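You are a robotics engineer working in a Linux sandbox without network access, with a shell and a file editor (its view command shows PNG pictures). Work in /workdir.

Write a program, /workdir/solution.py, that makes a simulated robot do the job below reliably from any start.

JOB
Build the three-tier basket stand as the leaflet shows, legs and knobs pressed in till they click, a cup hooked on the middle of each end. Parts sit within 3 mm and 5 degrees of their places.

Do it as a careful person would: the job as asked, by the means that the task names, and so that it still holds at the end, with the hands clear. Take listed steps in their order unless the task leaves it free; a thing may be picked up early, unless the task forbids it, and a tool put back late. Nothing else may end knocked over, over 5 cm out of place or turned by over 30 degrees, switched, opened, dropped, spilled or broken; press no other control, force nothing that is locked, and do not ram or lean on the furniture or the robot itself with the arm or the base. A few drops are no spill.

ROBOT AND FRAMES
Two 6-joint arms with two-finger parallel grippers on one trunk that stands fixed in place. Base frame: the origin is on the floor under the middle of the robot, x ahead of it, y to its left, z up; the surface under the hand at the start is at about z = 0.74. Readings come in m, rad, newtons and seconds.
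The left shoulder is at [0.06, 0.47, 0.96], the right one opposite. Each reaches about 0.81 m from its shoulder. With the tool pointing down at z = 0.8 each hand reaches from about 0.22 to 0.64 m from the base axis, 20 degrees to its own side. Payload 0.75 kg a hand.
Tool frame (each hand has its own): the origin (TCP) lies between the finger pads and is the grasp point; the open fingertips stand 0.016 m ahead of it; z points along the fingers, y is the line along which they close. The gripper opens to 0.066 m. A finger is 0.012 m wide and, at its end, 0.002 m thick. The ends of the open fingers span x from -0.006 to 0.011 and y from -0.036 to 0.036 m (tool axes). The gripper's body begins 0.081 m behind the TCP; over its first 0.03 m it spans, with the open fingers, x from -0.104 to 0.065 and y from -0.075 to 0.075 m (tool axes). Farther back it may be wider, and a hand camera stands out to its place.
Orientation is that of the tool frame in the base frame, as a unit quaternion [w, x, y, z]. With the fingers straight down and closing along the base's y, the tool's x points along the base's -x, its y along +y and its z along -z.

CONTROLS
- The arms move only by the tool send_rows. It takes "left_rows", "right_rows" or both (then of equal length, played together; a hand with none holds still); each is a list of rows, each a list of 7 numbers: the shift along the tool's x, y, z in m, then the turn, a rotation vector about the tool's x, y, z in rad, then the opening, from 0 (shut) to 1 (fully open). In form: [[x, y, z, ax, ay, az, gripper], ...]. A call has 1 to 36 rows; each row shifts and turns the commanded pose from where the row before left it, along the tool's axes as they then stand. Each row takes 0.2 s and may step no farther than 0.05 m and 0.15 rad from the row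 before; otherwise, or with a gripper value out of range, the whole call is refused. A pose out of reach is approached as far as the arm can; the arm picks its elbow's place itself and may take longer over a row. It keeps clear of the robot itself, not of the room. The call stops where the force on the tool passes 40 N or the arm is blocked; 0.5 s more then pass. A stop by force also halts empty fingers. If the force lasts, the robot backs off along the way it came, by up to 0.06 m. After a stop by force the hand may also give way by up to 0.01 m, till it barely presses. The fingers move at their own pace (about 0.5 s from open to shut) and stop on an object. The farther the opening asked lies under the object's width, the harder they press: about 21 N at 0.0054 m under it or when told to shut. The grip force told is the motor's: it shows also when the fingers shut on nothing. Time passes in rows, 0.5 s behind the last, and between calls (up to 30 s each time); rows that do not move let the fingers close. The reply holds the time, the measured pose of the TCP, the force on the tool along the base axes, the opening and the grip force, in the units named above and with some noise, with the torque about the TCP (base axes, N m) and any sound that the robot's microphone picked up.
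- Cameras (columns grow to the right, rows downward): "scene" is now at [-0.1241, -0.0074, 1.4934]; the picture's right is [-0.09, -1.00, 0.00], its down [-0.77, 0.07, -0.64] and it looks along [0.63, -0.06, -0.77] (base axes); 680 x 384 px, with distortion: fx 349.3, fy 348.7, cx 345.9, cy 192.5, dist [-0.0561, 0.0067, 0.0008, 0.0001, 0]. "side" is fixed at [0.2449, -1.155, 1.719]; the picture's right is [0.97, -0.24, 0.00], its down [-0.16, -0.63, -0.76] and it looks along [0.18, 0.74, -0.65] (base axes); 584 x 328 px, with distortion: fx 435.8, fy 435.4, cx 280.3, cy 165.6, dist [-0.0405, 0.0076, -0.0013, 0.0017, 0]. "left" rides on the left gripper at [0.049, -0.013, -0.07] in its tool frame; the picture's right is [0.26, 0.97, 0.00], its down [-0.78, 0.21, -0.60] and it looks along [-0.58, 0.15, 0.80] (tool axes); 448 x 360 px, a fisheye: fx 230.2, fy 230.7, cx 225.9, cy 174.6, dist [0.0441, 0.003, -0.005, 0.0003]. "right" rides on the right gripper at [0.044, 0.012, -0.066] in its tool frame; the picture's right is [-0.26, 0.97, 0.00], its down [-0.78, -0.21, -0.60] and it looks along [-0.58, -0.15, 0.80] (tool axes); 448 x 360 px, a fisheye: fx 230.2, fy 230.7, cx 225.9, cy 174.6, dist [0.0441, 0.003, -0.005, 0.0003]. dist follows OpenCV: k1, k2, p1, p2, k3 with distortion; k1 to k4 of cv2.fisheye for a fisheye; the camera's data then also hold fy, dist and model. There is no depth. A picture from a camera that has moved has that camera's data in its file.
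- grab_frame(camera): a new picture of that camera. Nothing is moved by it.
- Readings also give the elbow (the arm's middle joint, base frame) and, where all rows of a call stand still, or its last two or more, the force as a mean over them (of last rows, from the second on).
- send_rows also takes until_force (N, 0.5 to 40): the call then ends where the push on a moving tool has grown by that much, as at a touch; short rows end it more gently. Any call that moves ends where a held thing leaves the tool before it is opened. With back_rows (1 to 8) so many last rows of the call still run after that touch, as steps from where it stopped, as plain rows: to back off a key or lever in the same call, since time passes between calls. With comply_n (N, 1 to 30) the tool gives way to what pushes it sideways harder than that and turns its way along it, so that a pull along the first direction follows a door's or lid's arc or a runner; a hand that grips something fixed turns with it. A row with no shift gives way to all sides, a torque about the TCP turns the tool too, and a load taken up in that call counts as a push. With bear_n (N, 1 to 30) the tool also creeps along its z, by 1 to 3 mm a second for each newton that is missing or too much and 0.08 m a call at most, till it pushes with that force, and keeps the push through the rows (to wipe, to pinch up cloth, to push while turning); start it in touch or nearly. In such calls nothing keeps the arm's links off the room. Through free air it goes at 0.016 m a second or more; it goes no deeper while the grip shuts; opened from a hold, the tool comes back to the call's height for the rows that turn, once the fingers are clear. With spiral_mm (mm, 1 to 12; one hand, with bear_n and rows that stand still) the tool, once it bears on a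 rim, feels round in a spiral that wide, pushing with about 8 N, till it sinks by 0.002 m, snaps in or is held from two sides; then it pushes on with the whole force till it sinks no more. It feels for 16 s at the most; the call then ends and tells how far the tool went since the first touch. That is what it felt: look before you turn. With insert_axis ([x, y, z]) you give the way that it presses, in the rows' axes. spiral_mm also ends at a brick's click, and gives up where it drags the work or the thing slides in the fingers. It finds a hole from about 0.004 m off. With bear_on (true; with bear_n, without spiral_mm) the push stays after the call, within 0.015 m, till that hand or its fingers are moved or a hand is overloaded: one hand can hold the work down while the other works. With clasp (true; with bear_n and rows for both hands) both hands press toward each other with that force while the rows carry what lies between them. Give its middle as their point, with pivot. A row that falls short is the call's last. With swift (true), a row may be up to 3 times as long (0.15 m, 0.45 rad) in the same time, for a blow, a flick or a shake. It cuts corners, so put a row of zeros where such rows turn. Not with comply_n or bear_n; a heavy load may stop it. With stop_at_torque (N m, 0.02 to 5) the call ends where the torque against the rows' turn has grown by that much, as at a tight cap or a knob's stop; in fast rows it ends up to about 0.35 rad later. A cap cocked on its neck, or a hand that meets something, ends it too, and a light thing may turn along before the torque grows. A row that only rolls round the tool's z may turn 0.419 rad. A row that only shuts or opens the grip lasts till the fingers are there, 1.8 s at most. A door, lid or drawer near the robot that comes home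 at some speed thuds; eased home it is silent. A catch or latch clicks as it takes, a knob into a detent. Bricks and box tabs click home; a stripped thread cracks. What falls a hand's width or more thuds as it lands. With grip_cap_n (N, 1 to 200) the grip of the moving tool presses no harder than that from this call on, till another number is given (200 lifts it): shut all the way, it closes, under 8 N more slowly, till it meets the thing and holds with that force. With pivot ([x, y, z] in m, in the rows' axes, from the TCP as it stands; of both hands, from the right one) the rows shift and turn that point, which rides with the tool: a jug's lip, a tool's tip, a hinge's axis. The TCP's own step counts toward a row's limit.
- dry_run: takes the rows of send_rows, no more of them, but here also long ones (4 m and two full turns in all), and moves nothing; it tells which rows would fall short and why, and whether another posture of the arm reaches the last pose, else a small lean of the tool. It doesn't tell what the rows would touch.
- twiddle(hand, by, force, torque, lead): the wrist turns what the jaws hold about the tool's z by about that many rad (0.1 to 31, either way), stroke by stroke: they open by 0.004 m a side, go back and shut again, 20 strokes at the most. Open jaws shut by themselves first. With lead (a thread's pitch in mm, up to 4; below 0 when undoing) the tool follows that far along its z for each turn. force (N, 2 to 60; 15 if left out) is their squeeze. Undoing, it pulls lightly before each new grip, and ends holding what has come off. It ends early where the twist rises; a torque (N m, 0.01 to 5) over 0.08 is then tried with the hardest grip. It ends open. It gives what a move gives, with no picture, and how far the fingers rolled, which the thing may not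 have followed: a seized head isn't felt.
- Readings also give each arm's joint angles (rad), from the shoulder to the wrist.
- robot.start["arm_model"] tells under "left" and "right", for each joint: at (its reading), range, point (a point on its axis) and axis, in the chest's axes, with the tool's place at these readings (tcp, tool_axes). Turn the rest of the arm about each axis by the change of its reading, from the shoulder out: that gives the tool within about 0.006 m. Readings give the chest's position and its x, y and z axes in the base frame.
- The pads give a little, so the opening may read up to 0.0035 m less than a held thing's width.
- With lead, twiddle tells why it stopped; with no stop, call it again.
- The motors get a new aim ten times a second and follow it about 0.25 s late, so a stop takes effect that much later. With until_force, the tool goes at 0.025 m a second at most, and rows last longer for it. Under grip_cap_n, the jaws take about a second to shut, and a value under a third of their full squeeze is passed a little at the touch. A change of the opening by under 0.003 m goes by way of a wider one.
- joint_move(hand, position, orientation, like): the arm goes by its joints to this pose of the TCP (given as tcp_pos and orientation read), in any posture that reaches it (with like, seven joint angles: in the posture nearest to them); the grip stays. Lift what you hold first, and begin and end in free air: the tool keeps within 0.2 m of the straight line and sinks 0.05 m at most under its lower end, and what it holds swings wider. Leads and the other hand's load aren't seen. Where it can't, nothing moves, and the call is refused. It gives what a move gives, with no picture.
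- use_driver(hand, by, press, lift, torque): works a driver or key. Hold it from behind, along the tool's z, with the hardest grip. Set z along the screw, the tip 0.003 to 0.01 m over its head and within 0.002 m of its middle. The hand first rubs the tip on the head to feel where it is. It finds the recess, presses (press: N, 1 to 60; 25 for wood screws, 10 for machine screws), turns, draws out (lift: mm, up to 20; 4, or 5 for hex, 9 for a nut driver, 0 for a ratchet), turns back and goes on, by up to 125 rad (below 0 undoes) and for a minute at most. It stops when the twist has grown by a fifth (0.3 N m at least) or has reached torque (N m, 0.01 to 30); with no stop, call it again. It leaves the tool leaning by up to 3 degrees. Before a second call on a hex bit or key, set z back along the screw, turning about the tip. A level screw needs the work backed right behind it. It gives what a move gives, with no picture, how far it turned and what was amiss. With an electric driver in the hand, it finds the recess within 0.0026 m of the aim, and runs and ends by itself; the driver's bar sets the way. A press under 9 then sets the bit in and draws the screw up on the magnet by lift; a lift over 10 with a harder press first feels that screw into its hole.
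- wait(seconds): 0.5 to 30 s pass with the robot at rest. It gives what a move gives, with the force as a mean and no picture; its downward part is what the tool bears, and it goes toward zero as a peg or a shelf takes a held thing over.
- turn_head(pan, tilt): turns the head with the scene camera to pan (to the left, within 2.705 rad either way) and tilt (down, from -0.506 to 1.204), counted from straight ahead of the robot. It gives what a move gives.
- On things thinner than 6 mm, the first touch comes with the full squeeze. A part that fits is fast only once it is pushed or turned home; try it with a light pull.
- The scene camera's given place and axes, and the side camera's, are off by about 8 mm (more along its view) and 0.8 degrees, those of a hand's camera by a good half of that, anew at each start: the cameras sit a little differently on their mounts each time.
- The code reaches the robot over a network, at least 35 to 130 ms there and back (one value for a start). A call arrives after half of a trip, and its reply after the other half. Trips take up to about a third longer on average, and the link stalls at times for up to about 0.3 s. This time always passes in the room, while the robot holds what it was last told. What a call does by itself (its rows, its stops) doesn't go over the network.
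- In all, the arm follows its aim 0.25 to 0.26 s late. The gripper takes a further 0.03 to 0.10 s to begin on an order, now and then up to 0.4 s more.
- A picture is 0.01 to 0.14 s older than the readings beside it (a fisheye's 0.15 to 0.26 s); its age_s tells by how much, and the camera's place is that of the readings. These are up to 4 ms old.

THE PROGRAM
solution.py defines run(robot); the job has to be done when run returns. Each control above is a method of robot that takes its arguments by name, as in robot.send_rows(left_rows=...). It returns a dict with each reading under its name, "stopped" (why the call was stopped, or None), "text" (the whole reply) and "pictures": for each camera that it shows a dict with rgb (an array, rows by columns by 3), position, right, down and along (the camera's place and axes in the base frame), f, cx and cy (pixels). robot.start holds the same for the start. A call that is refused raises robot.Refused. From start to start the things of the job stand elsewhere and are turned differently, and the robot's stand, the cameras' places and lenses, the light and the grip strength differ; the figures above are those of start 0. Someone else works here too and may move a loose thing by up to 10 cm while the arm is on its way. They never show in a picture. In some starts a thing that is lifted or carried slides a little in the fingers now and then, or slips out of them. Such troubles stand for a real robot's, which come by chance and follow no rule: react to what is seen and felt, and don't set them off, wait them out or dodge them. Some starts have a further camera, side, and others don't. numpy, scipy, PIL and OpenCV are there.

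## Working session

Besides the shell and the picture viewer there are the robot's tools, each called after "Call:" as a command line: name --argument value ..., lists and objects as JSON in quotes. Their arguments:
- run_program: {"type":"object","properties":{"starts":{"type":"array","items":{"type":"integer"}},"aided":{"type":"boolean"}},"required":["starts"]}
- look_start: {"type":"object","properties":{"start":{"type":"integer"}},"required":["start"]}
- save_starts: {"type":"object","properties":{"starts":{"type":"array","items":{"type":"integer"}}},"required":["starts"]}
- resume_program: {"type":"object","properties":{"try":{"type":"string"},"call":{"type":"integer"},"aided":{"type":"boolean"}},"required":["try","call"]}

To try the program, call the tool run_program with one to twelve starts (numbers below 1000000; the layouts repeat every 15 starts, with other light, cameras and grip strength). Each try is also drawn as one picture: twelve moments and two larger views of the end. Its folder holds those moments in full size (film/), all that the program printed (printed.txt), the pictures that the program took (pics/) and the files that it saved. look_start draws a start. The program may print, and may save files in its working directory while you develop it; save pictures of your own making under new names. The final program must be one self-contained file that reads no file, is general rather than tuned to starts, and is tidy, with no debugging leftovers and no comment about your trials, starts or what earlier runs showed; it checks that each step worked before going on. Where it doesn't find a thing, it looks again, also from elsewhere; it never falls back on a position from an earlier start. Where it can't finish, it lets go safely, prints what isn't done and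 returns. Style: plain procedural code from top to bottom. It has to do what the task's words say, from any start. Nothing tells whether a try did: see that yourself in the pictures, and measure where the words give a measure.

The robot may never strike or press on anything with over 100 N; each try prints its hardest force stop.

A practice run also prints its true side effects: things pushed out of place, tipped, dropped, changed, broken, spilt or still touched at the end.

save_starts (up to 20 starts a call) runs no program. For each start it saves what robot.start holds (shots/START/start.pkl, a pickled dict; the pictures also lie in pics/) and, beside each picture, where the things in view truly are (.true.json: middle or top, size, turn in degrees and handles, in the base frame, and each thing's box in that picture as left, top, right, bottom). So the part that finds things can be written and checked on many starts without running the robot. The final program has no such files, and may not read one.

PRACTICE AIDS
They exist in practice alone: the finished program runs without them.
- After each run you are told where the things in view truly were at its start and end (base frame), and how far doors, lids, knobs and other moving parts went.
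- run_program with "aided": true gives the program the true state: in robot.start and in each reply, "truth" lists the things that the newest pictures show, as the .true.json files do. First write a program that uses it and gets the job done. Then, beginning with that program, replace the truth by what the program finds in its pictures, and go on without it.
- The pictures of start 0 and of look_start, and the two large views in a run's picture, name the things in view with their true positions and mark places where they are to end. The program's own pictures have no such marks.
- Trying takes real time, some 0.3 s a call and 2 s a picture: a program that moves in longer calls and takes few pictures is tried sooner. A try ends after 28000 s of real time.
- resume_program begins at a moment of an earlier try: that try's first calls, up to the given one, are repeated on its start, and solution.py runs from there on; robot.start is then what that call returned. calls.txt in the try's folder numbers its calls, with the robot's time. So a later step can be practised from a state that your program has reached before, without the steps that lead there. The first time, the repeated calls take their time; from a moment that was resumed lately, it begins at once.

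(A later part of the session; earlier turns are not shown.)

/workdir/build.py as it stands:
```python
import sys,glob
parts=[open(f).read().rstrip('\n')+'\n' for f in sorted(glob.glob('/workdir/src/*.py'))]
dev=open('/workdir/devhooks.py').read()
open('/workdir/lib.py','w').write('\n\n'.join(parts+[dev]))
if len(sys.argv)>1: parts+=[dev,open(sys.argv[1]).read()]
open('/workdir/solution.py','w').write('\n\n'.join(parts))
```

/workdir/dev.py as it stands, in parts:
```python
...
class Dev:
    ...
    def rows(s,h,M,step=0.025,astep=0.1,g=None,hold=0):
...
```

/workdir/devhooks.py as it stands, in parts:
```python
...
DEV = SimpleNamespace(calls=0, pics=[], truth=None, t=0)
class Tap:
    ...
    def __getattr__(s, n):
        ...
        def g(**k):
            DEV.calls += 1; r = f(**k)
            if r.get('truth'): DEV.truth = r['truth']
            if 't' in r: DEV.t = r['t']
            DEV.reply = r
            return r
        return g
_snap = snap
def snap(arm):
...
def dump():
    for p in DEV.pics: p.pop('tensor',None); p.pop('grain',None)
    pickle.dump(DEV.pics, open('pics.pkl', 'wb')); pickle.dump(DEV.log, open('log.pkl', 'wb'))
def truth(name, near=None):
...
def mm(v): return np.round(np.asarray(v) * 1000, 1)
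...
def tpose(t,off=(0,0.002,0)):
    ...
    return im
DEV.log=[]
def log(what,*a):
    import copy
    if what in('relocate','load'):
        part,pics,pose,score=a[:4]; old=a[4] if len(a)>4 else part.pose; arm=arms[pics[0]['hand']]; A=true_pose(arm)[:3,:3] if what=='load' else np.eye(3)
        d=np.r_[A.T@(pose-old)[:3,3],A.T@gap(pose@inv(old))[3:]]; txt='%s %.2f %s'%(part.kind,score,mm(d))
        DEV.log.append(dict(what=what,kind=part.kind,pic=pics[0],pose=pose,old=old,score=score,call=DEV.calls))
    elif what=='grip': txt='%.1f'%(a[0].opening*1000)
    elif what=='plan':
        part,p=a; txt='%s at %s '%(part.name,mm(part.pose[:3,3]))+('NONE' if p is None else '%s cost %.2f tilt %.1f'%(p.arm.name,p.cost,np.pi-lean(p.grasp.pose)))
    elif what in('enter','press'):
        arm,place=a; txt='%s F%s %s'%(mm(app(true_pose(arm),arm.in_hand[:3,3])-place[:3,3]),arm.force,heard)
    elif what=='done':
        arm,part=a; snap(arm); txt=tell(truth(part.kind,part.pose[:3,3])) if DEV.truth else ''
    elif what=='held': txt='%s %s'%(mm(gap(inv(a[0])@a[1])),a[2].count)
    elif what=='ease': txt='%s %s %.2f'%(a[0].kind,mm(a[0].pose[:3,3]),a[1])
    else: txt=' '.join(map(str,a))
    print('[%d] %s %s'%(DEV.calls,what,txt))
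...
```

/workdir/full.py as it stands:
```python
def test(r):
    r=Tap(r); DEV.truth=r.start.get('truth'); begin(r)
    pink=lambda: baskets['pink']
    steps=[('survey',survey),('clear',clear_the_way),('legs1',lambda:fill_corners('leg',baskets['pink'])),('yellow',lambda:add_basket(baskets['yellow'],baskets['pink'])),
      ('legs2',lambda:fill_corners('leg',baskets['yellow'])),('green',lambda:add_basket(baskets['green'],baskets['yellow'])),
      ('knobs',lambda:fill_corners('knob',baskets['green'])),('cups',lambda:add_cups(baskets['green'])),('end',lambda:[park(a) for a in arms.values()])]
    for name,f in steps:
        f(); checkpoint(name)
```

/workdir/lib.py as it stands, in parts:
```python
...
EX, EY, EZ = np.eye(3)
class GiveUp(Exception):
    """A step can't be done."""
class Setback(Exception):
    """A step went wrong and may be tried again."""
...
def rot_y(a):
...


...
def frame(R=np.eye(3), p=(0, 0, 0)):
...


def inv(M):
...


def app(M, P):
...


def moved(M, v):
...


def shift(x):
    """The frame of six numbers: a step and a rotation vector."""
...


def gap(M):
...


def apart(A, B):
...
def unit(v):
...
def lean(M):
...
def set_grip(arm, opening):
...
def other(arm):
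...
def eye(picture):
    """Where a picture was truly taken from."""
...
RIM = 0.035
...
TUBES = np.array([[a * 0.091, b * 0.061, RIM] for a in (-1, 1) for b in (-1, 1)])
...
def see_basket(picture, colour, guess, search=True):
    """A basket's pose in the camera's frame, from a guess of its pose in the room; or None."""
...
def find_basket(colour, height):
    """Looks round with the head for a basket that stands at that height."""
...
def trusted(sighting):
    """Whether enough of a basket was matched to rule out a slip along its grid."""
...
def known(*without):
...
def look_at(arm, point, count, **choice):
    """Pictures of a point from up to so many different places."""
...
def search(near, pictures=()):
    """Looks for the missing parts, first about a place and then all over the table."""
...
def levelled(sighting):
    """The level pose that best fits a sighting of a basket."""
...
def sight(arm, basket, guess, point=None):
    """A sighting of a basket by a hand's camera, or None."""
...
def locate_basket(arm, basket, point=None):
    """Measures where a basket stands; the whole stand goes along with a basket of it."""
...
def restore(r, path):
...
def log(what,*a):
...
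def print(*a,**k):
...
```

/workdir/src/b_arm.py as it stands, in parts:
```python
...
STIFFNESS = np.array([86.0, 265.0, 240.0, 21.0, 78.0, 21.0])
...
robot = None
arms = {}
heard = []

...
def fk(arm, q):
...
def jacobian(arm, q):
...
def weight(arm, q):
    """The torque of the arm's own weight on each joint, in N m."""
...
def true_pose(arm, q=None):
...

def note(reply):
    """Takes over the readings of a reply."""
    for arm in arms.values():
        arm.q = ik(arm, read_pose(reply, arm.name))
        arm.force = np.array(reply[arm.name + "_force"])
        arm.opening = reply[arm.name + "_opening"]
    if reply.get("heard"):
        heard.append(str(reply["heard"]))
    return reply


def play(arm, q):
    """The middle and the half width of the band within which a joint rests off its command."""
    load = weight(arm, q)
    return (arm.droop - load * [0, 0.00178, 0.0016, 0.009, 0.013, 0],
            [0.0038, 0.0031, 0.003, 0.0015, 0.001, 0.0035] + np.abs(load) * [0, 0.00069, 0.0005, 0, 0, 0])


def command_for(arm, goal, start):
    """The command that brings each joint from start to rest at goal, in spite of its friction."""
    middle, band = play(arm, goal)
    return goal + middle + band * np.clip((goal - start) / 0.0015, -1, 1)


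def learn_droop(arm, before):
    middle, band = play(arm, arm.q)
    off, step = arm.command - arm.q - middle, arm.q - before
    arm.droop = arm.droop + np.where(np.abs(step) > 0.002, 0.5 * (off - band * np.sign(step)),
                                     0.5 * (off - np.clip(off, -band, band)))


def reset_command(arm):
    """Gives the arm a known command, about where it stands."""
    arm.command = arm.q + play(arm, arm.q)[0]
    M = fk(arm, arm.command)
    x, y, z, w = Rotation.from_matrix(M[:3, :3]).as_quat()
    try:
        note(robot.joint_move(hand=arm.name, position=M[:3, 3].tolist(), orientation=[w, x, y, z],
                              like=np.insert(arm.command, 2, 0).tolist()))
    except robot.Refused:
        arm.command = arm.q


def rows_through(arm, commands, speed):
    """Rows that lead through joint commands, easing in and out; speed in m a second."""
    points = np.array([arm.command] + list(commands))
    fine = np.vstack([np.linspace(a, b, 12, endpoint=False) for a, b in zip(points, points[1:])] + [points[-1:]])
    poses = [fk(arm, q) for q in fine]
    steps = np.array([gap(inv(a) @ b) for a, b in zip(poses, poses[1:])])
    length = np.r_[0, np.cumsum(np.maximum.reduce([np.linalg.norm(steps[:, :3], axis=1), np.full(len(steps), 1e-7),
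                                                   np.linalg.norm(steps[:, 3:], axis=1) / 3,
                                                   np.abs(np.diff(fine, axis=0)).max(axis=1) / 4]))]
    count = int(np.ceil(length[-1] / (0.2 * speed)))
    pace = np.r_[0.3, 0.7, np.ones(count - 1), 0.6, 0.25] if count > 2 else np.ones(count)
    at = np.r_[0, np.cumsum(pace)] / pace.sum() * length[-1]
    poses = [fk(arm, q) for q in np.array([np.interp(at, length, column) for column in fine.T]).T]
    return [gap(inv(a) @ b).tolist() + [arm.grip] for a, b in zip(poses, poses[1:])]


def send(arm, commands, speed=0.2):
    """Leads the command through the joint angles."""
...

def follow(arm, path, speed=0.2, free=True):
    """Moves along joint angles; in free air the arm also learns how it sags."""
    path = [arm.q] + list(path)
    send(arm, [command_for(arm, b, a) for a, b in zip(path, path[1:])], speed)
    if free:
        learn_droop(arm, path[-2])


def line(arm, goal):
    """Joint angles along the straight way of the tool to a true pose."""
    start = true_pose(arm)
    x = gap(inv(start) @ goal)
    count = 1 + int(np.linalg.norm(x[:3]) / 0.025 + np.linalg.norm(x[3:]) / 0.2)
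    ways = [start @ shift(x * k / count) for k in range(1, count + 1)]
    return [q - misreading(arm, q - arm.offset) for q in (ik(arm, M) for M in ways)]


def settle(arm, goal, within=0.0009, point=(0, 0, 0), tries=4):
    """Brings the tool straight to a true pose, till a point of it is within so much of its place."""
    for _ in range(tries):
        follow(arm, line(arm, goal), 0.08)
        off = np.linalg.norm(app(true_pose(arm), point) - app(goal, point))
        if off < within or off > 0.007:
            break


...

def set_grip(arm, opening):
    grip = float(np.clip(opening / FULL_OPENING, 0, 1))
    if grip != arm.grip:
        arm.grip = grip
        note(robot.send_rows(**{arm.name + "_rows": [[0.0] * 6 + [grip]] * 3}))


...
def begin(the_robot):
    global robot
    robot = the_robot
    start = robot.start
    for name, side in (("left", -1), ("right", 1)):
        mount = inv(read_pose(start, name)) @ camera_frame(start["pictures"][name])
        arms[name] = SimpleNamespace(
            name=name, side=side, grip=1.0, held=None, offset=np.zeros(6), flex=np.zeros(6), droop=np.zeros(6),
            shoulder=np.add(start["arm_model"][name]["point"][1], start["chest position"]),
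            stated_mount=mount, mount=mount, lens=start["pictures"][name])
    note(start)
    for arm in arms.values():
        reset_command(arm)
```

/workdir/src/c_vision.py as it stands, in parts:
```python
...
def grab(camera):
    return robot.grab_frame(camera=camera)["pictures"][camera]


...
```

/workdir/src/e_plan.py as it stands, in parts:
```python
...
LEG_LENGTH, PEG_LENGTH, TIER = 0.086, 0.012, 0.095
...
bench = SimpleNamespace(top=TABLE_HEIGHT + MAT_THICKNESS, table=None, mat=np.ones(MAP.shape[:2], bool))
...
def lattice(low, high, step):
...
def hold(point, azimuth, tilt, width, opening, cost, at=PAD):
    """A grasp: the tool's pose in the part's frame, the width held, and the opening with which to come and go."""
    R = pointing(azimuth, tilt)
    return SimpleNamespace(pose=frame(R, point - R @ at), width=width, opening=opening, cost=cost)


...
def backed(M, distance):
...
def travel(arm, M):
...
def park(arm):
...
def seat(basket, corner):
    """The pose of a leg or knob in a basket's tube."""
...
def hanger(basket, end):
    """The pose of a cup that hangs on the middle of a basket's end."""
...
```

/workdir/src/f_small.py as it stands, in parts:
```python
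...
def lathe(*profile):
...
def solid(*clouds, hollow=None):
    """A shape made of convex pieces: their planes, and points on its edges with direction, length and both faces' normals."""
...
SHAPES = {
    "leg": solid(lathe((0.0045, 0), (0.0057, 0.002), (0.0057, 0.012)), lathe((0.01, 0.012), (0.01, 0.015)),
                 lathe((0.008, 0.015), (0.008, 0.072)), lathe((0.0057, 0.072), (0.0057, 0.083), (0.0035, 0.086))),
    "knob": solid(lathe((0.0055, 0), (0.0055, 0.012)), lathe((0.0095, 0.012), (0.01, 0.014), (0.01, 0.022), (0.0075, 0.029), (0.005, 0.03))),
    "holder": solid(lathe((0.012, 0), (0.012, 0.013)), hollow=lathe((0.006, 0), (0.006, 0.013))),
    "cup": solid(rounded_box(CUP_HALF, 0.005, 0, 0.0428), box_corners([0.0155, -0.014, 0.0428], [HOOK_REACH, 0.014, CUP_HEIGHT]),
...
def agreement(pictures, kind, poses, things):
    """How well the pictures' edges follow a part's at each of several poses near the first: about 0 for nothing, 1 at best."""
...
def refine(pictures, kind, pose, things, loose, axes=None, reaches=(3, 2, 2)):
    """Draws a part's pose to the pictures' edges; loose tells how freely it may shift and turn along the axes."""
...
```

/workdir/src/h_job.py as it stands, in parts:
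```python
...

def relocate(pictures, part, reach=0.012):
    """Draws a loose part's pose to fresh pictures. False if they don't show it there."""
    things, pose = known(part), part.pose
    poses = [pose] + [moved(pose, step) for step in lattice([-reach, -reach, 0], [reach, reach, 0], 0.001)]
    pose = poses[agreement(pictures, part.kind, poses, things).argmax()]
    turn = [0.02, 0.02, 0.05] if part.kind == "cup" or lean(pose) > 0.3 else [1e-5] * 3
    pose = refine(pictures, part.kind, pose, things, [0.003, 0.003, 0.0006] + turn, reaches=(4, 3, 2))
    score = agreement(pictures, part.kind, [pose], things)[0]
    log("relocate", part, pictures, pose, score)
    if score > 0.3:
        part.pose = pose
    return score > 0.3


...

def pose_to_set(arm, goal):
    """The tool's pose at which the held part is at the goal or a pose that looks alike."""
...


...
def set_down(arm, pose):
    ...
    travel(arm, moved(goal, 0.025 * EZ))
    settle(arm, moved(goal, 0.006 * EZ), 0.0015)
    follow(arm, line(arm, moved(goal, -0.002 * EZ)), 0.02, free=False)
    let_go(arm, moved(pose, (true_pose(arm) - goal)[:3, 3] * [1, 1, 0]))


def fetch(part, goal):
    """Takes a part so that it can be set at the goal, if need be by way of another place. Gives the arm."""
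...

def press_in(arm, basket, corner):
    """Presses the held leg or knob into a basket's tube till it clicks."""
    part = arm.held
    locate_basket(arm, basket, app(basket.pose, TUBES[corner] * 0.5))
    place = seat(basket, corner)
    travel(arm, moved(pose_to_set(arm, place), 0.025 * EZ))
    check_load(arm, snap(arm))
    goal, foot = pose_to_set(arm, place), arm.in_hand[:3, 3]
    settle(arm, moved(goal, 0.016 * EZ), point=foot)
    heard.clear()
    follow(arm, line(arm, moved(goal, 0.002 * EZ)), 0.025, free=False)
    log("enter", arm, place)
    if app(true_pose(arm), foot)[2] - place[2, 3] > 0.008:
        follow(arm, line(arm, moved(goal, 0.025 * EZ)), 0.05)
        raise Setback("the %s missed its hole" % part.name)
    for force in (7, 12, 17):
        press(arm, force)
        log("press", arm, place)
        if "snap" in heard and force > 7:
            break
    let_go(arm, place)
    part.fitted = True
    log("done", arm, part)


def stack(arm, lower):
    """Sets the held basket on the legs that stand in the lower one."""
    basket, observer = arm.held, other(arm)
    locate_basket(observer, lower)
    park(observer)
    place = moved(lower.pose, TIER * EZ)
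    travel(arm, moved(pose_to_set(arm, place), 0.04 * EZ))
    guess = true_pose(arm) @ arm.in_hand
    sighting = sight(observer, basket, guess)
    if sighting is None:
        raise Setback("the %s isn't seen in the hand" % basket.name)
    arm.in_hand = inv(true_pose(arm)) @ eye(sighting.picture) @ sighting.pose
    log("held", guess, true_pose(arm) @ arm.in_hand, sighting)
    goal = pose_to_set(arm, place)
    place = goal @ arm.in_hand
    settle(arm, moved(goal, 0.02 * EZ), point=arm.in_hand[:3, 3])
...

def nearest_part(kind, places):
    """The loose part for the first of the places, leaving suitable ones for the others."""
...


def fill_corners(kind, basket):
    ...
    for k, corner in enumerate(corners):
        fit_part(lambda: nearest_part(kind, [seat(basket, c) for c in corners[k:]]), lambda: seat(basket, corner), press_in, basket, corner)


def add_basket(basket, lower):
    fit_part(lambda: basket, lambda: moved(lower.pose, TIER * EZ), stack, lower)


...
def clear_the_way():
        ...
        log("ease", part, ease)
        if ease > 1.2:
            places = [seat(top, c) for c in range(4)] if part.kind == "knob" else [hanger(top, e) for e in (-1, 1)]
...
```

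View /workdir/tmp/a.png

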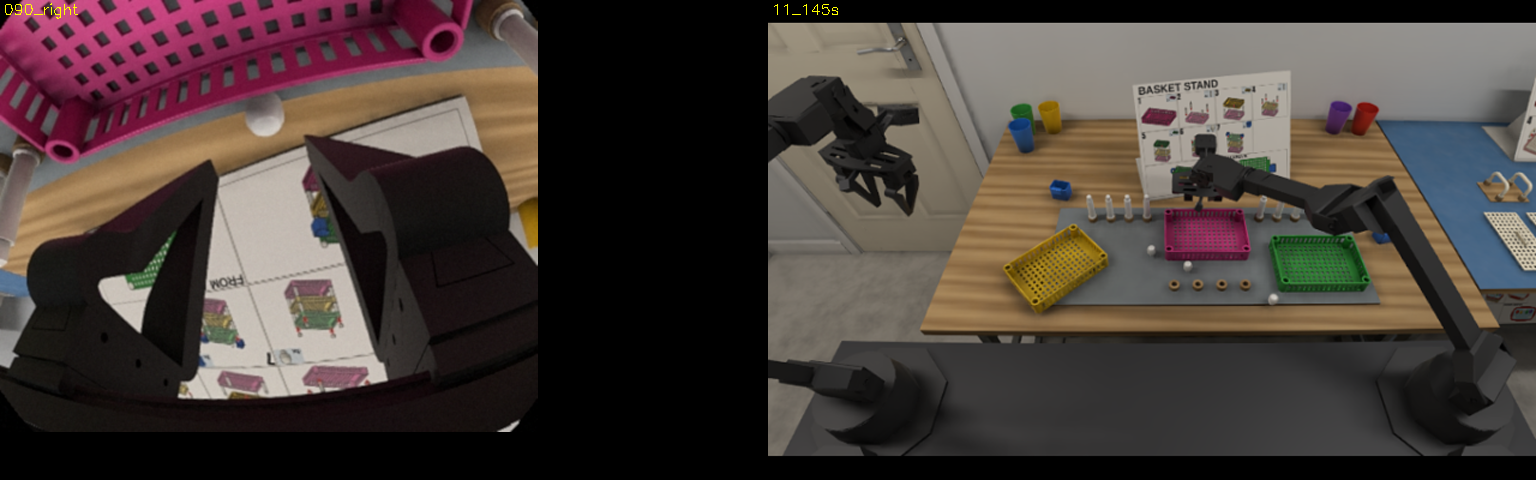

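```bash
cd /workdir
python3 - <<'E'
import re
s=open('src/b_arm.py').read()
i=s.index("def play(arm, q):"); j=s.index("def reset_command")
s=s[:i]+'''def play(arm, q):
    """The middle and the half width of the band within which a joint rests off its command."""
    load = weight(arm, q)
    return (arm.droop - load * [0, 0.00178, 0.0016, 0.009, 0.013, 0],
            arm.drag + [0.004, 0.0035, 0.003, 0.0015, 0.001, 0.003] + np.abs(load) * [0, 0.00075, 0.0005, 0, 0, 0])


def command_for(arm, q, step):
    """The command under which each joint, moving the way of the step, is at q in spite of its friction."""
    middle, band = play(arm, q)
    return q + middle + band * np.clip(step / 0.0015, -1, 1)


def learn_play(arm, step):
    """Corrects the joints' bands by where a step through free air has ended."""
    middle, band = play(arm, arm.q)
    off, moving = arm.command - arm.q - middle, np.abs(step) > 0.002
    error = off - np.where(moving, band * np.sign(step), np.clip(off, -band, band))
    arm.droop = arm.droop + 0.5 * error
    if np.abs(step).max() < 0.06:
        arm.drag = np.clip(arm.drag + 0.1 * moving * np.sign(step) * error, -0.001, 0.005)


'''+s[j:]
s=s.replace('''    poses = [fk(arm, q) for q in np.array([np.interp(at, length, column) for column in fine.T]).T]
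    return [gap(inv(a) @ b).tolist() + [arm.grip] for a, b in zip(poses, poses[1:])]
''','''    rows, M = [], poses[0]
    for q in np.array([np.interp(at[1:], length, column) for column in fine.T]).T:
        row = gap(inv(M) @ fk(arm, q)).round(4)
        rows.append(row.tolist() + [arm.grip])
        M = M @ shift(row)
    return rows
''')
i=s.index("def follow("); j=s.index("def line(")
s=s[:i]+'''def follow(arm, path, speed=0.2, free=True):
    """Moves along joint angles, taking up each joint's play wherever it turns back."""
    path = [arm.q] + list(path)
    send(arm, [command_for(arm, q, b - a) for a, b in zip(path, path[1:]) for q in (a, b)], speed)
    log("move", arm, path, speed, free)
    if free:
        learn_play(arm, arm.q - path[-2])


'''+s[j:]
i=s.index("def settle("); j=s.index("def set_grip")
s=s[:i]+'''def slide(arm, goal, speed=0.05, free=True):
    follow(arm, line(arm, goal), speed, free)


def line_up(arm, goal, back, point, within=0.001):
    """Comes to a true pose in ever shorter steps from behind, till a point of the tool is on its line."""
    for distance in (0.005, 0.0015, 0.0003, -0.0007, -0.0015):
        slide(arm, moved(goal, distance * back))
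        off = np.linalg.norm(np.cross(app(true_pose(arm), point) - app(goal, point), back))
        log("lineup", arm, app(true_pose(arm), point) - app(goal, point) - distance * back)
        if distance < 0.002 and off < within:
            break


def advance(arm, goal, step=0.0045, lag=0.0045):
    """Feels its way straight to a true pose. False if something holds the hand back."""
    start = true_pose(arm)
    x, way = gap(inv(start) @ goal), unit((goal - start)[:3, 3])
    count = 1 + int(np.linalg.norm(x[:3]) / step)
    for k in range(1, count + 1):
        M, before = start @ shift(x * k / count), arm.q
        slide(arm, M, 0.04, free=False)
        behind = (M - true_pose(arm))[:3, 3] @ way
        log("advance", arm, (true_pose(arm) - M)[:3, 3])
        if behind > lag:
            return False
        if behind < lag / 2:
            learn_play(arm, arm.q - before)
    return True


def press(arm, q, force):
    """Bears straight down with so many newtons on what the hand touches at the joint angles q."""
    J = jacobian(arm, q)
    sinking = np.linalg.lstsq(J, [0, 0, -0.002, 0, 0, 0])[0]
    send(arm, [command_for(arm, q, sinking) - J[2] * force / STIFFNESS], 0.03)


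def relax(arm):
    send(arm, [arm.q + play(arm, arm.q)[0]], 0.04)


'''+s[j:]
s=s.replace("droop=np.zeros(6),\n","droop=np.zeros(6),\n            drag=np.zeros(6), ").replace("drag=np.zeros(6),             shoulder","drag=np.zeros(6), shoulder")
s=s.replace('''    if reply.get("heard"):
        heard.append(str(reply["heard"]))
    return reply
''','''    return listen(reply)
''').replace('''def note(reply):''','''def listen(reply):
    heard.update(sound for sound in ("snap", "thud") if sound in str(reply.get("heard")))
    return reply


def note(reply):''').replace("heard = []","heard = set()")
open('src/b_arm.py','w').write(s)
s=open('src/c_vision.py').read()
s=s.replace('return robot.grab_frame(camera=camera)["pictures"][camera]','return listen(robot.grab_frame(camera=camera))["pictures"][camera]')
open('src/c_vision.py','w').write(s)
s=open('src/f_small.py').read()
s=s.replace('''lathe((0.0055, 0), (0.0055, 0.012)), lathe((0.0095, 0.012), (0.01, 0.014), (0.01, 0.022), (0.0075, 0.029), (0.005, 0.03))),''','''lathe((0.0033, 0), (0.0056, 0.0025), (0.0056, 0.012)),
                  lathe((0.0097, 0.012), (0.0098, 0.024), (0.0076, 0.0285), (0.0045, 0.03))),''')
open('src/f_small.py','w').write(s)
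E
python3 build.py full.py; cat > t9.py <<'E'
from off import *
L=[]
for s in (1,2):
    f=f'runs/025_start{s}'; restore(None,f+'/ck_legs1.pkl')
    for l in pickle.load(open(f+'/log.pkl','rb')):
        if l['what']=='load' and l['kind']=='leg':
            p=dict(l['pic']); a=arms[p.pop('hand')]; p['eye']=true_pose(a,p['q'])@a.mount; L.append((p,l['pose'],true_pose(a,p['q'])))
L=L[::3]
def shape(v):
    v=np.array(v)/1000
    return solid(lathe((v[0],0),(v[1],v[2]),(v[1],v[3])),lathe((v[4],v[3]),(v[4],v[5])),lathe((v[6],v[5]),(v[6],v[7])),lathe((v[1],v[7]),(v[1],0.086-v[2]),(v[0],0.086)))
def score(v):
    SHAPES['leg']=shape(v); S=[]
    for p,pose,T in L:
        pose=refine([p],'leg',pose,[],[0.002,0.001,0.002,0.01,0.03,0.01],T,reaches=(2,2)); S.append(agreement([p],'leg',[pose],[])[0])
    return np.mean(S)
v=[3.5,5.7,2.5,12,10,15,8,72]; best=score(v); print(len(L),best)
for step in (0.8,0.4):
    for i in range(8):
        for s in (-1,1):
            while True:
                w=list(v); w[i]+=s*step*(0.4 if i in(1,4,6) else 1)
                sc=score(w)
                if sc>best: best,v=sc,w
                else: break
    print(best,np.round(v,2))
E
time python3 t9.py
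```

```text
14 0.6726292492256681
0.6940194684127109 [ 3.5  5.4  2.5 13.6 10.  13.4  8.  72. ]
0.696767009498369 [ 2.3  5.4  2.5 14.  10.  13.4  8.  71.6]
real	0m3.919s
user	0m3.960s
sys	0m0.096s
```

```bash
cd /workdir && python3 - <<'E'
s=open('src/f_small.py').read()
i=s.index('    "leg": solid('); j=s.index('    "knob": solid(')
s=s[:i]+'''    "leg": solid(lathe((0.003, 0), (0.0055, 0.0025), (0.0055, 0.012)), lathe((0.01, 0.012), (0.01, 0.014)),
                 lathe((0.008, 0.014), (0.008, 0.072)), lathe((0.0055, 0.072), (0.0055, 0.0835), (0.003, 0.086))),
'''+s[j:]
open('src/f_small.py','w').write(s)
s=open('src/e_plan.py').read()
s=s.replace("pose=frame(R, point - R @ at), width=width,","pose=frame(R, point - R @ at), at=at, width=width,")
open('src/e_plan.py','w').write(s)
s=open('src/h_job.py').read()
i=s.index("def relocate("); j=s.index("def pose_to_set")
s=s[:i]+'''def relocate(picture, part, reach=0.012):
    """Draws a loose part's pose to a close picture. False if that doesn't show it there."""
    things, pose = known(part), part.pose
    if part.kind == "basket":
        sighting = see_basket(picture, part.colour, pose)
        log("close", part, sighting)
        return sighting is not None and sighting.count[0] > 12 and apart(levelled(sighting), pose) < 0.006
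    poses = [pose] + [moved(pose, step) for step in lattice([-reach, -reach, 0], [reach, reach, 0], 0.001)]
    pose = poses[agreement([picture], part.kind, poses, things).argmax()]
    turn = [0.02, 0.02, 0.05] if part.kind == "cup" or lean(pose) > 0.3 else [1e-5] * 3
    pose = refine([picture], part.kind, pose, things, [0.003, 0.003, 0.0004] + turn, reaches=(4, 3, 2))
    score = agreement([picture], part.kind, [pose], things)[0]
    log("relocate", part, [picture], pose, score)
    if score > 0.3:
        part.pose = pose
    return score > 0.3


def holding(arm):
    return arm.held is not None and max(arm.grasp.width - 0.004, 0.0008) < arm.opening < arm.grasp.width + 0.003


def check_load(arm):
    """Measures from the hand's own picture how a small part lies in the fingers."""
    if not holding(arm):
        raise Setback("the %s has slipped out" % arm.held.name)
    picture, kind, tool = snap(arm), arm.held.kind, true_pose(arm)
    outward = unit(np.cross(EZ, tool[:3, 1]))
    axes = frame(np.c_[np.cross(tool[:3, 1], EZ), tool[:3, 1], np.cross(tool[:3, 1], outward)], app(tool, arm.grasp.at))
    steps, found = lattice([0, -0.0015, -0.012], [0, 0.0015, 0.004], 0.0005), []
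    steps = steps[np.argsort(np.linalg.norm(steps, axis=1))]
    for turn in np.arange(-6, 7) * (0.05 if kind != "knob" else 0.0):
        poses = [axes @ frame(rot_y(turn), step) @ inv(axes) @ tool @ arm.in_hand for step in steps]
        merits = agreement([picture], kind, poses, []) - 8 * np.linalg.norm(steps, axis=1) - 0.3 * abs(turn)
        found.append((merits.max(), poses[merits.argmax()]))
    loose = [0.0003, 0.001, 0.001, 0.005, 0.01, 0.005] if kind == "knob" else [0.001, 0.001, 0.002, 0.01, 0.03, 0.01]
    pose = refine([picture], kind, max(found, key=lambda f: f[0])[1], [], loose, axes)
    score = agreement([picture], kind, [pose], [])[0]
    log("load", arm.held, [picture], pose, score, tool @ arm.in_hand)
    if score > 0.3:
        arm.in_hand = inv(tool) @ pose


def let_go(arm, pose):
    """Opens the hand round a part that has come to that pose, and draws the hand back."""
    relax(arm)
    set_grip(arm, arm.grasp.opening)
    arm.held.pose, arm.held = pose, None
    slide(arm, backed(true_pose(arm), 0.05), 0.08)


def take(part, plan):
    arm, grasp = plan.arm, plan.grasp
    stance, planned = inv(part.pose) @ plan.source, part.pose
    park(other(arm))
    set_grip(arm, grasp.opening)
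    if part.kind == "basket":
        locate_basket(arm, part)
    if apart(part.pose, planned) < 0.012:
        travel(arm, backed(part.pose @ stance @ grasp.pose, 0.05))
        if not relocate(snap(arm), part):
            lose(part, planned)
    if part.pose is None or apart(part.pose, planned) >= 0.012:
        raise Setback("the %s isn't where it was" % part.name)
    goal = part.pose @ stance @ grasp.pose
    line_up(arm, backed(goal, 0.027), -goal[:3, 2], grasp.at, 0.0015)
    if not advance(arm, goal, 0.008, 0.005):
        slide(arm, backed(goal, 0.05))
        raise Setback("something is in the way of the %s hand" % arm.name)
    if apart(true_pose(arm), goal) > 0.0015:
        slide(arm, goal)
    arm.in_hand = inv(true_pose(arm)) @ part.pose @ stance
    arm.in_hand[1, 3] = inv(grasp.pose)[1, 3]
    set_grip(arm, 0)
    arm.held, arm.grasp = part, grasp
    log("grip", arm, goal)
    if not holding(arm):
        let_go(arm, part.pose)
        raise Setback("the fingers missed the %s" % part.name)
    slide(arm, moved(true_pose(arm), 0.028 * EZ))
    if part.kind != "basket":
        check_load(arm)


'''+s[j:]
s=s.replace('''    settle(arm, moved(goal, 0.006 * EZ), 0.0015)
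    follow(arm, line(arm, moved(goal, -0.002 * EZ)), 0.02, free=False)
''','''    slide(arm, moved(goal, 0.009 * EZ))
    advance(arm, moved(goal, -0.003 * EZ), 0.003, 0.002)
''')
i=s.index("def press_in("); j=s.index("def nearest_part")
s=s[:i]+'''def press_in(arm, basket, corner):
    """Presses the held leg or knob into a basket's tube till it clicks."""
    part = arm.held
    locate_basket(arm, basket, app(basket.pose, TUBES[corner] * 0.5))
    place = seat(basket, corner)
    travel(arm, moved(pose_to_set(arm, place), 0.028 * EZ))
    check_load(arm)
    goal = pose_to_set(arm, place)
    heard.clear()
    line_up(arm, moved(goal, 0.015 * EZ), EZ, arm.in_hand[:3, 3])
    entered = advance(arm, moved(goal, 0.002 * EZ))
    log("enter", arm, place)
    if not entered and "snap" not in heard:
        slide(arm, moved(true_pose(arm), 0.014 * EZ))
        if "snap" not in heard:
            raise Setback("the %s missed its hole" % part.name)
        advance(arm, goal)
    q = arm.q
    for force in (4, 8, 12):
        if "snap" not in heard:
            press(arm, q, force)
            log("press", arm, place)
    let_go(arm, place)
    part.fitted = True
    log("done", arm, part)


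def tube_errors(pose, place):
    """How far the worst of a basket's tubes is from its place, sideways and upward."""
    off = app(pose, TUBES) - app(place, TUBES)
    return np.linalg.norm(off[:, :2], axis=1).max(), off[:, 2].max()


def stack(arm, lower):
    """Sets the held basket on the legs that stand in the lower one."""
    basket, observer = arm.held, other(arm)
    locate_basket(observer, lower)
    park(observer)
    place = moved(lower.pose, TIER * EZ)
    travel(arm, moved(pose_to_set(arm, place), 0.04 * EZ))
    guess = true_pose(arm) @ arm.in_hand
    sighting = sight(observer, basket, guess)
    if sighting is None:
        raise Setback("the %s isn't seen in the hand" % basket.name)
    arm.in_hand = inv(true_pose(arm)) @ eye(sighting.picture) @ sighting.pose
    log("held", guess, sighting)
    goal = pose_to_set(arm, place)
    place = goal @ arm.in_hand
    line_up(arm, moved(goal, 0.019 * EZ), EZ, arm.in_hand[:3, 3])
    advance(arm, moved(goal, -0.001 * EZ))
    sighting = see_basket(snap(observer), basket.colour, place)
    log("held", place, sighting)
    if trusted(sighting) and tube_errors(eye(sighting.picture) @ sighting.pose, place)[1] > 0.008:
        slide(arm, moved(goal, 0.04 * EZ))
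        raise Setback("the %s missed a leg" % basket.name)
    let_go(arm, place)
    sighting = sight(observer, basket, place)
    log("held", place, sighting)
    if sighting is None or max(tube_errors(eye(sighting.picture) @ sighting.pose, place)) > 0.005:
        raise Setback("the %s doesn't sit on its legs" % basket.name)
    basket.fitted = True


def hang(arm, basket, end):
    """Hooks the held cup over the middle of a basket's end."""
    cup = arm.held
    locate_basket(arm, basket, app(basket.pose, [end * 0.04, 0, RIM]))
    place = hanger(basket, end)
    outward = -place[:3, 0]
    travel(arm, moved(pose_to_set(arm, place), 0.033 * EZ + 0.008 * outward))
    check_load(arm)
    goal = pose_to_set(arm, place)
    line_up(arm, moved(goal, 0.019 * EZ + 0.004 * outward), EZ, middle("cup", arm.in_hand))
    for up, out in ((0.017, -0.0015), (0.008, -0.0025), (0.001, -0.001)):
        advance(arm, moved(goal, up * EZ + out * outward))
        log("enter", arm, place)
    let_go(arm, place)
    log("done", arm, cup)
    for picture in look_at(arm, app(basket.pose, [end * 0.08, 0, RIM]), 2):
        log("hung", picture, basket, cup, end)
    cup.fitted = True


def lose(part, place):
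    """Notes that a part's place isn't known any more, and where to seek it first."""
    part.pose, part.last = None, place


def recover():
    """Makes sure of what each hand holds after a setback, and seeks what is lost."""
    for arm in arms.values():
        if arm.held is not None and not holding(arm):
            lose(arm.held, true_pose(arm) @ arm.in_hand)
            arm.held = None
    for part in parts:
        if part.pose is None and part.kind == "basket":
            part.pose = find_basket(part.colour, bench.top)
        elif part.pose is None:
            search(part.last[:3, 3])


def persist(step, *details):
    """Does a step, and begins it again after a setback."""
    for _ in range(8):
        try:
            recover()
            return step(*details)
        except Setback as trouble:
            print("Again, since %s." % trouble)
    raise GiveUp("it went wrong too often")


def fit_part(choose, goal, finish, *where):
    """Takes a part, unless a hand holds it already, and brings it to its place."""
    finish(next((arm for arm in arms.values() if arm.held is not None), None) or fetch(choose(), goal()), *where)


'''+s[j:]
s=s.replace("        fit_part(lambda","        persist(fit_part, lambda").replace("    fit_part(lambda: basket","    persist(fit_part, lambda: basket").replace("ease > 1.2","ease > 1.6")
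open('src/h_job.py','w').write(s)
s=open('devhooks.py').read()
s=s.replace('''    elif what=='grip': txt='%.1f'%(a[0].opening*1000)''','''    elif what=='grip': txt='%.1f %s'%(a[0].opening*1000,mm((inv(a[1])@true_pose(a[0]))[:3,3]))
    elif what=='move':
        arm,path,speed,free=a; DEV.moves.append(dict(call=DEV.calls,hand=arm.name,path=np.array(path),q=arm.q,c=arm.command,speed=speed,free=free,droop=arm.droop,drag=arm.drag,force=arm.force,opening=arm.opening)); return
    elif what in('lineup','advance'):
        arm,d=a; out=unit((true_pose(arm)[:3,3]-arm.shoulder)*[1,1,0]); A=np.array([out,np.cross(EZ,out),EZ]); txt='%s F%s'%(mm(A@d),(A@arm.force).round())
    elif what=='close': txt='None' if a[1] is None else '%s %s'%(mm(gap(inv(a[0].pose)@levelled(a[1]))),a[1].count)
    elif what=='hung':
        p,b,cup,end=a; sg=see_basket(p,b.colour,b.pose); txt='none'
        if sg is not None:
            B=SimpleNamespace(pose=eye(p)@sg.pose); H=hanger(B,end); pose=refine([p],'cup',H,known(cup),[.003,.003,.003,.05,.05,.05],reaches=(5,3,2)); txt='%s %.2f %s'%(sg.count,agreement([p],'cup',[pose],known(cup))[0],mm(gap(inv(H)@pose)))
            if DEV.truth: txt+=' true %s'%mm(gap(inv(tpose(truth('green')[0],(0,0,0)))@tpose(truth('cup',H[:3,3]),(0,0,0))))''')
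s=s.replace("'%s %s'%(mm(gap(inv(a[0])@a[1])),a[2].count)","'None' if a[1] is None else '%s %s'%(mm(gap(inv(a[0])@eye(a[1].picture)@a[1].pose)),a[1].count)")
s=s.replace("DEV.log=[]","DEV.log=[]; DEV.moves=[]; DEV.sounds=[]").replace("pickle.dump(DEV.log, open('log.pkl', 'wb'))","pickle.dump(DEV.log, open('log.pkl', 'wb')); pickle.dump(DEV.moves, open('moves.pkl', 'wb'))")
s=s.replace("            DEV.reply = r\n","            DEV.reply = r\n            if r.get('heard') or r.get('stopped'): print('[%d] %s HEARD %s STOPPED %s'%(DEV.calls,n,r.get('heard'),r.get('stopped')))\n")
s=s.replace("        DEV.log.append(dict(","        if what=='load' and DEV.truth and truth(part.kind): t=truth(part.kind,middle(part.kind,pose)); txt+=' true %s tilt %d/%d'%(mm(np.subtract(t['centre'],middle(part.kind,pose))),t['tilt'],np.degrees(lean(pose)))\n        DEV.log.append(dict(")
open('devhooks.py','w').write(s)
s=open('full.py').read().replace("('clear',clear_the_way)","('clear',lambda:persist(clear_the_way))")
open('full.py','w').write(s)
E
grep -n "settle\|advance(\|press(" src/*.py | cut -c1-140; python3 build.py full.py && python3 -c "import lib"
```

```text
src/b_arm.py:193:def advance(arm, goal, step=0.0045, lag=0.0045):
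src/b_arm.py:210:def press(arm, q, force):
src/h_job.py:69:    if not advance(arm, goal, 0.008, 0.005):
src/h_job.py:130:    advance(arm, moved(goal, -0.003 * EZ), 0.003, 0.002)
src/h_job.py:164:    entered = advance(arm, moved(goal, 0.002 * EZ))
src/h_job.py:170:        advance(arm, goal)
src/h_job.py:174:            press(arm, q, force)
src/h_job.py:203:    advance(arm, moved(goal, -0.001 * EZ))
src/h_job.py:228:        advance(arm, moved(goal, up * EZ + out * outward))
```

```bash
cd /workdir && sed -i 's/axes = frame(np.c_\[np.cross(tool\[:3, 1\], EZ), tool/axes = frame(np.c_[-outward, tool/' src/h_job.py && python3 build.py full.py
```

```text
(no output)
```

Call:
run_program --starts '[0,2,3,9]' --aided true

```text
start 0: the program ran to its end; ended at 961 s after 589 calls; force stops 0; side effects: tr leg2 is still touched; picture: runs/029_start0/film.png
truly, at the start (base frame, m): yellow tier basket middle [0.403, 0.241, 0.766], turned -47.0 degrees; green tier basket middle [0.41, -0.365, 0.766], turned -90.0 degrees; hook-on cup middle [0.508, -0.568, 0.762], turned -168.0 degrees; hook-on cup middle [0.662, 0.276, 0.762], turned -15.0 degrees; push-in leg middle [0.565, 0.035, 0.793], turned -90.0 degrees; push-in leg middle [0.565, 0.082, 0.793], turned -90.0 degrees; push-in leg middle [0.565, 0.129, 0.793], turned -90.0 degrees; push-in leg middle [0.565, 0.176, 0.793], turned -90.0 degrees; push-in leg middle [0.565, -0.255, 0.793], turned -90.0 degrees; push-in leg middle [0.565, -0.302, 0.793], turned -90.0 degrees; push-in leg middle [0.565, -0.349, 0.793], turned -90.0 degrees; push-in leg middle [0.565, -0.396, 0.793], turned -90.0 degrees; corner knob middle [0.597, -0.101, 0.764], turned -159.0 degrees; corner knob middle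 [0.311, -0.243, 0.764], turned -24.0 degrees; corner knob middle [0.448, 0.022, 0.764], turned -152.0 degrees; corner knob middle [0.401, -0.062, 0.764], turned 9.0 degrees
truly, at the end (base frame, m): yellow tier basket middle [0.506, -0.111, 0.862], turned -91.0 degrees; green tier basket middle [0.41, -0.365, 0.766], turned -90.0 degrees; hook-on cup middle [0.508, -0.568, 0.762], turned -168.0 degrees; hook-on cup middle [0.662, 0.276, 0.762], turned -15.0 degrees; push-in leg middle [0.567, -0.021, 0.815], turned -101.0 degrees; push-in leg middle [0.446, -0.019, 0.815], turned -70.0 degrees; push-in leg middle [0.447, -0.02, 0.933], turned -83.0 degrees; push-in leg middle [0.567, -0.021, 0.91], turned -71.0 degrees; push-in leg middle [0.565, -0.202, 0.815], turned -13.0 degrees; push-in leg middle [0.444, -0.2, 0.815], turned -133.0 degrees; push-in leg middle [0.565, -0.349, 0.793], turned -90.0 degrees; push-in leg middle [0.565, -0.202, 0.91], turned -120.0 degrees; corner knob middle [0.434, -0.574, 0.755], turned -78.0 degrees; corner knob middle [0.311, -0.243, 0.764], turned -24.0 degrees; corner knob middle [0.448, 0.022, 0.764], turned -152.0 degrees; corner knob middle [0.401, -0.062, 0.764], turned 8.0 degrees
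Again, since the leg missed its hole.
Again, since the yellow basket missed a leg.
Again, since the yellow basket missed a leg.
Again, since the yellow basket missed a leg.
Again, since the yellow basket missed a leg.
Again, since the leg missed its hole.
Again, since the leg missed its hole.
Again, since the leg missed its hole.
Again, since the leg missed its hole.
Again, since the leg missed its hole.
Again, since the leg missed its hole.
Again, since the leg missed its hole.
Again, since the leg missed its hole.
Again, since the leg missed its hole.
Again, since the leg missed its hole.
Again, since the leg missed its hole.
Again, since the leg missed its hole.
FAILED GiveUp('it went wrong too often') call 589

start 2: the program ran to its end; ended at 365 s after 202 calls; force stops 0; side effects: tr leg0 is still touched; picture: runs/029_start2/film.png
truly, at the start (base frame, m): yellow tier basket middle [0.373, 0.116, 0.766], turned 88.0 degrees; green tier basket middle [0.391, -0.454, 0.766], turned -175.0 degrees; hook-on cup middle [0.366, -0.257, 0.771], turned -36.0 degrees; hook-on cup middle [0.522, 0.359, 0.762], turned 54.0 degrees; push-in leg middle [0.565, 0.035, 0.793], turned -90.0 degrees; push-in leg middle [0.565, 0.082, 0.793], turned -90.0 degrees; push-in leg middle [0.565, 0.129, 0.793], turned -90.0 degrees; push-in leg middle [0.565, 0.176, 0.793], turned -90.0 degrees; push-in leg middle [0.565, -0.255, 0.793], turned -90.0 degrees; push-in leg middle [0.565, -0.302, 0.793], turned -90.0 degrees; push-in leg middle [0.565, -0.349, 0.793], turned -90.0 degrees; push-in leg middle [0.565, -0.396, 0.793], turned -90.0 degrees; corner knob middle [0.304, -0.229, 0.755], turned 17.0 degrees; corner knob middle [0.604, -0.243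, 0.764], turned 10.0 degrees; corner knob middle [0.389, -0.163, 0.764], turned -36.0 degrees; corner knob middle [0.481, 0.044, 0.764], turned -155.0 degrees
truly, at the end (base frame, m): yellow tier basket middle [0.373, 0.116, 0.766], turned 88.0 degrees; green tier basket middle [0.391, -0.454, 0.766], turned -175.0 degrees; hook-on cup middle [0.366, -0.257, 0.771], turned -36.0 degrees; hook-on cup middle [0.522, 0.359, 0.762], turned 54.0 degrees; push-in leg middle [0.567, -0.016, 0.84], turned -140.0 degrees; push-in leg middle [0.565, 0.082, 0.793], turned -90.0 degrees; push-in leg middle [0.565, 0.129, 0.793], turned -90.0 degrees; push-in leg middle [0.565, 0.176, 0.793], turned -90.0 degrees; push-in leg middle [0.554, -0.198, 0.815], turned -13.0 degrees; push-in leg middle [0.565, -0.302, 0.793], turned -90.0 degrees; push-in leg middle [0.565, -0.349, 0.793], turned -90.0 degrees; push-in leg middle [0.565, -0.396, 0.793], turned -90.0 degrees; corner knob middle [0.304, -0.229, 0.755], turned 17.0 degrees; corner knob middle [0.604, -0.243, 0.764], turned 10.0 degrees; corner knob middle [0.389, -0.163, 0.764], turned -36.0 degrees; corner knob middle [0.481, 0.044, 0.764], turned -155.0 degrees
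Again, since the leg missed its hole.
Again, since the leg missed its hole.
Again, since the leg missed its hole.
Again, since the leg missed its hole.
Again, since the leg missed its hole.
Again, since the leg missed its hole.
Again, since the leg missed its hole.
Again, since the leg missed its hole.
FAILED GiveUp('it went wrong too often') call 202

start 3: the program ran to its end; ended at 1272 s after 788 calls; force stops 0; side effects: none; picture: runs/029_start3/film.png
truly, at the start (base frame, m): yellow tier basket middle [0.418, 0.218, 0.766], turned 81.0 degrees; green tier basket middle [0.41, -0.353, 0.766], turned 139.0 degrees; hook-on cup middle [0.615, -0.459, 0.762], turned -48.0 degrees; hook-on cup middle [0.675, 0.354, 0.762], turned -82.0 degrees; push-in leg middle [0.565, 0.085, 0.793], turned -90.0 degrees; push-in leg middle [0.565, 0.132, 0.793], turned -90.0 degrees; push-in leg middle [0.565, 0.179, 0.793], turned -90.0 degrees; push-in leg middle [0.565, 0.226, 0.793], turned -90.0 degrees; push-in leg middle [0.565, -0.205, 0.793], turned -90.0 degrees; push-in leg middle [0.565, -0.252, 0.793], turned -90.0 degrees; push-in leg middle [0.565, -0.299, 0.793], turned -90.0 degrees; push-in leg middle [0.565, -0.346, 0.793], turned -90.0 degrees; corner knob middle [0.299, 0.166, 0.755], turned 67.0 degrees; corner knob middle [0.331, 0.066, 0.764], turned -176.0 degrees; corner knob middle [0.3, 0.117, 0.755], turned -5.0 degrees; corner knob middle [0.608, -0.057, 0.764], turned -64.0 degrees
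truly, at the end (base frame, m): yellow tier basket middle [0.521, -0.055, 0.862], turned 82.0 degrees; green tier basket middle [0.521, -0.055, 0.957], turned -98.0 degrees; hook-on cup middle [0.505, -0.169, 0.955], turned -98.0 degrees; hook-on cup middle [0.537, 0.059, 0.955], turned 82.0 degrees; push-in leg middle [0.593, 0.026, 0.815], turned -117.0 degrees; push-in leg middle [0.473, 0.042, 0.815], turned -68.0 degrees; push-in leg middle [0.593, 0.027, 0.91], turned -157.0 degrees; push-in leg middle [0.473, 0.043, 0.91], turned -86.0 degrees; push-in leg middle [0.569, -0.153, 0.815], turned -29.0 degrees; push-in leg middle [0.449, -0.137, 0.815], turned -129.0 degrees; push-in leg middle [0.449, -0.137, 0.91], turned -47.0 degrees; push-in leg middle [0.569, -0.153, 0.91], turned -118.0 degrees; corner knob middle [0.473, 0.043, 0.978], turned 69.0 degrees; corner knob middle [0.593, 0.027, 0.978], turned -65.0 degrees; corner knob middle [0.449, -0.134, 0.983], turned 0.0 degrees; corner knob middle [0.569, -0.152, 0.978], turned 159.0 degrees
Again, since the leg missed its hole.
Again, since the leg missed its hole.
Again, since the leg missed its hole.
Again, since the leg missed its hole.
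Again, since the leg missed its hole.
Again, since the yellow basket missed a leg.
Again, since the yellow basket missed a leg.
Again, since the leg missed its hole.
Again, since the leg missed its hole.
Again, since the leg missed its hole.
Again, since the leg missed its hole.
Again, since the leg missed its hole.
Again, since the green basket missed a leg.
Again, since the knob isn't where it was.

start 9: the program ran to its end; ended at 453 s after 266 calls; force stops 0; side effects: none; picture: runs/029_start9/film.png
truly, at the start (base frame, m): yellow tier basket middle [0.469, 0.213, 0.766], turned 104.0 degrees; green tier basket middle [0.449, -0.404, 0.766], turned -124.0 degrees; hook-on cup middle [0.639, -0.572, 0.765], turned 105.0 degrees; hook-on cup middle [0.483, 0.038, 0.771], turned 110.0 degrees; push-in leg middle [0.615, -0.015, 0.793], turned -90.0 degrees; push-in leg middle [0.615, 0.032, 0.793], turned -90.0 degrees; push-in leg middle [0.615, 0.079, 0.793], turned -90.0 degrees; push-in leg middle [0.615, 0.126, 0.793], turned -90.0 degrees; push-in leg middle [0.615, -0.305, 0.793], turned -90.0 degrees; push-in leg middle [0.615, -0.352, 0.793], turned -90.0 degrees; push-in leg middle [0.615, -0.399, 0.793], turned -90.0 degrees; push-in leg middle [0.615, -0.446, 0.793], turned -90.0 degrees; corner knob middle [0.448, -0.156, 0.764], turned 0.0 degrees; corner knob middle [0.369, -0.01, 0.764], turned 167.0 degrees; corner knob middle [0.35, 0.056, 0.755], turned 147.0 degrees; corner knob middle [0.454, -0.064, 0.764], turned -144.0 degrees
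truly, at the end (base frame, m): yellow tier basket middle [0.469, 0.213, 0.766], turned 104.0 degrees; green tier basket middle [0.449, -0.404, 0.766], turned -124.0 degrees; hook-on cup middle [0.638, -0.567, 0.762], turned 102.0 degrees; hook-on cup middle [0.483, 0.038, 0.771], turned 110.0 degrees; push-in leg middle [0.616, -0.071, 0.815], turned -120.0 degrees; push-in leg middle [0.495, -0.071, 0.815], turned -101.0 degrees; push-in leg middle [0.615, 0.079, 0.793], turned -90.0 degrees; push-in leg middle [0.615, 0.126, 0.793], turned -90.0 degrees; push-in leg middle [0.493, -0.252, 0.815], turned -58.0 degrees; push-in leg middle [0.614, -0.252, 0.815], turned -162.0 degrees; push-in leg middle [0.615, -0.399, 0.793], turned -90.0 degrees; push-in leg middle [0.615, -0.446, 0.793], turned -90.0 degrees; corner knob middle [0.448, -0.156, 0.764], turned 0.0 degrees; corner knob middle [0.369, -0.01, 0.764], turned 167.0 degrees; corner knob middle [0.35, 0.056, 0.755], turned 147.0 degrees; corner knob middle [0.454, -0.064, 0.764], turned -144.0 degrees
Again, since the leg missed its hole.
Again, since the leg missed its hole.
Again, since the leg missed its hole.
Again, since the leg missed its hole.
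Again, since the leg missed its hole.
Again, since the leg missed its hole.
Again, since the leg missed its hole.
Again, since the leg missed its hole.
FAILED GiveUp('no hand can bring the yellow basket to its place') call 266
```

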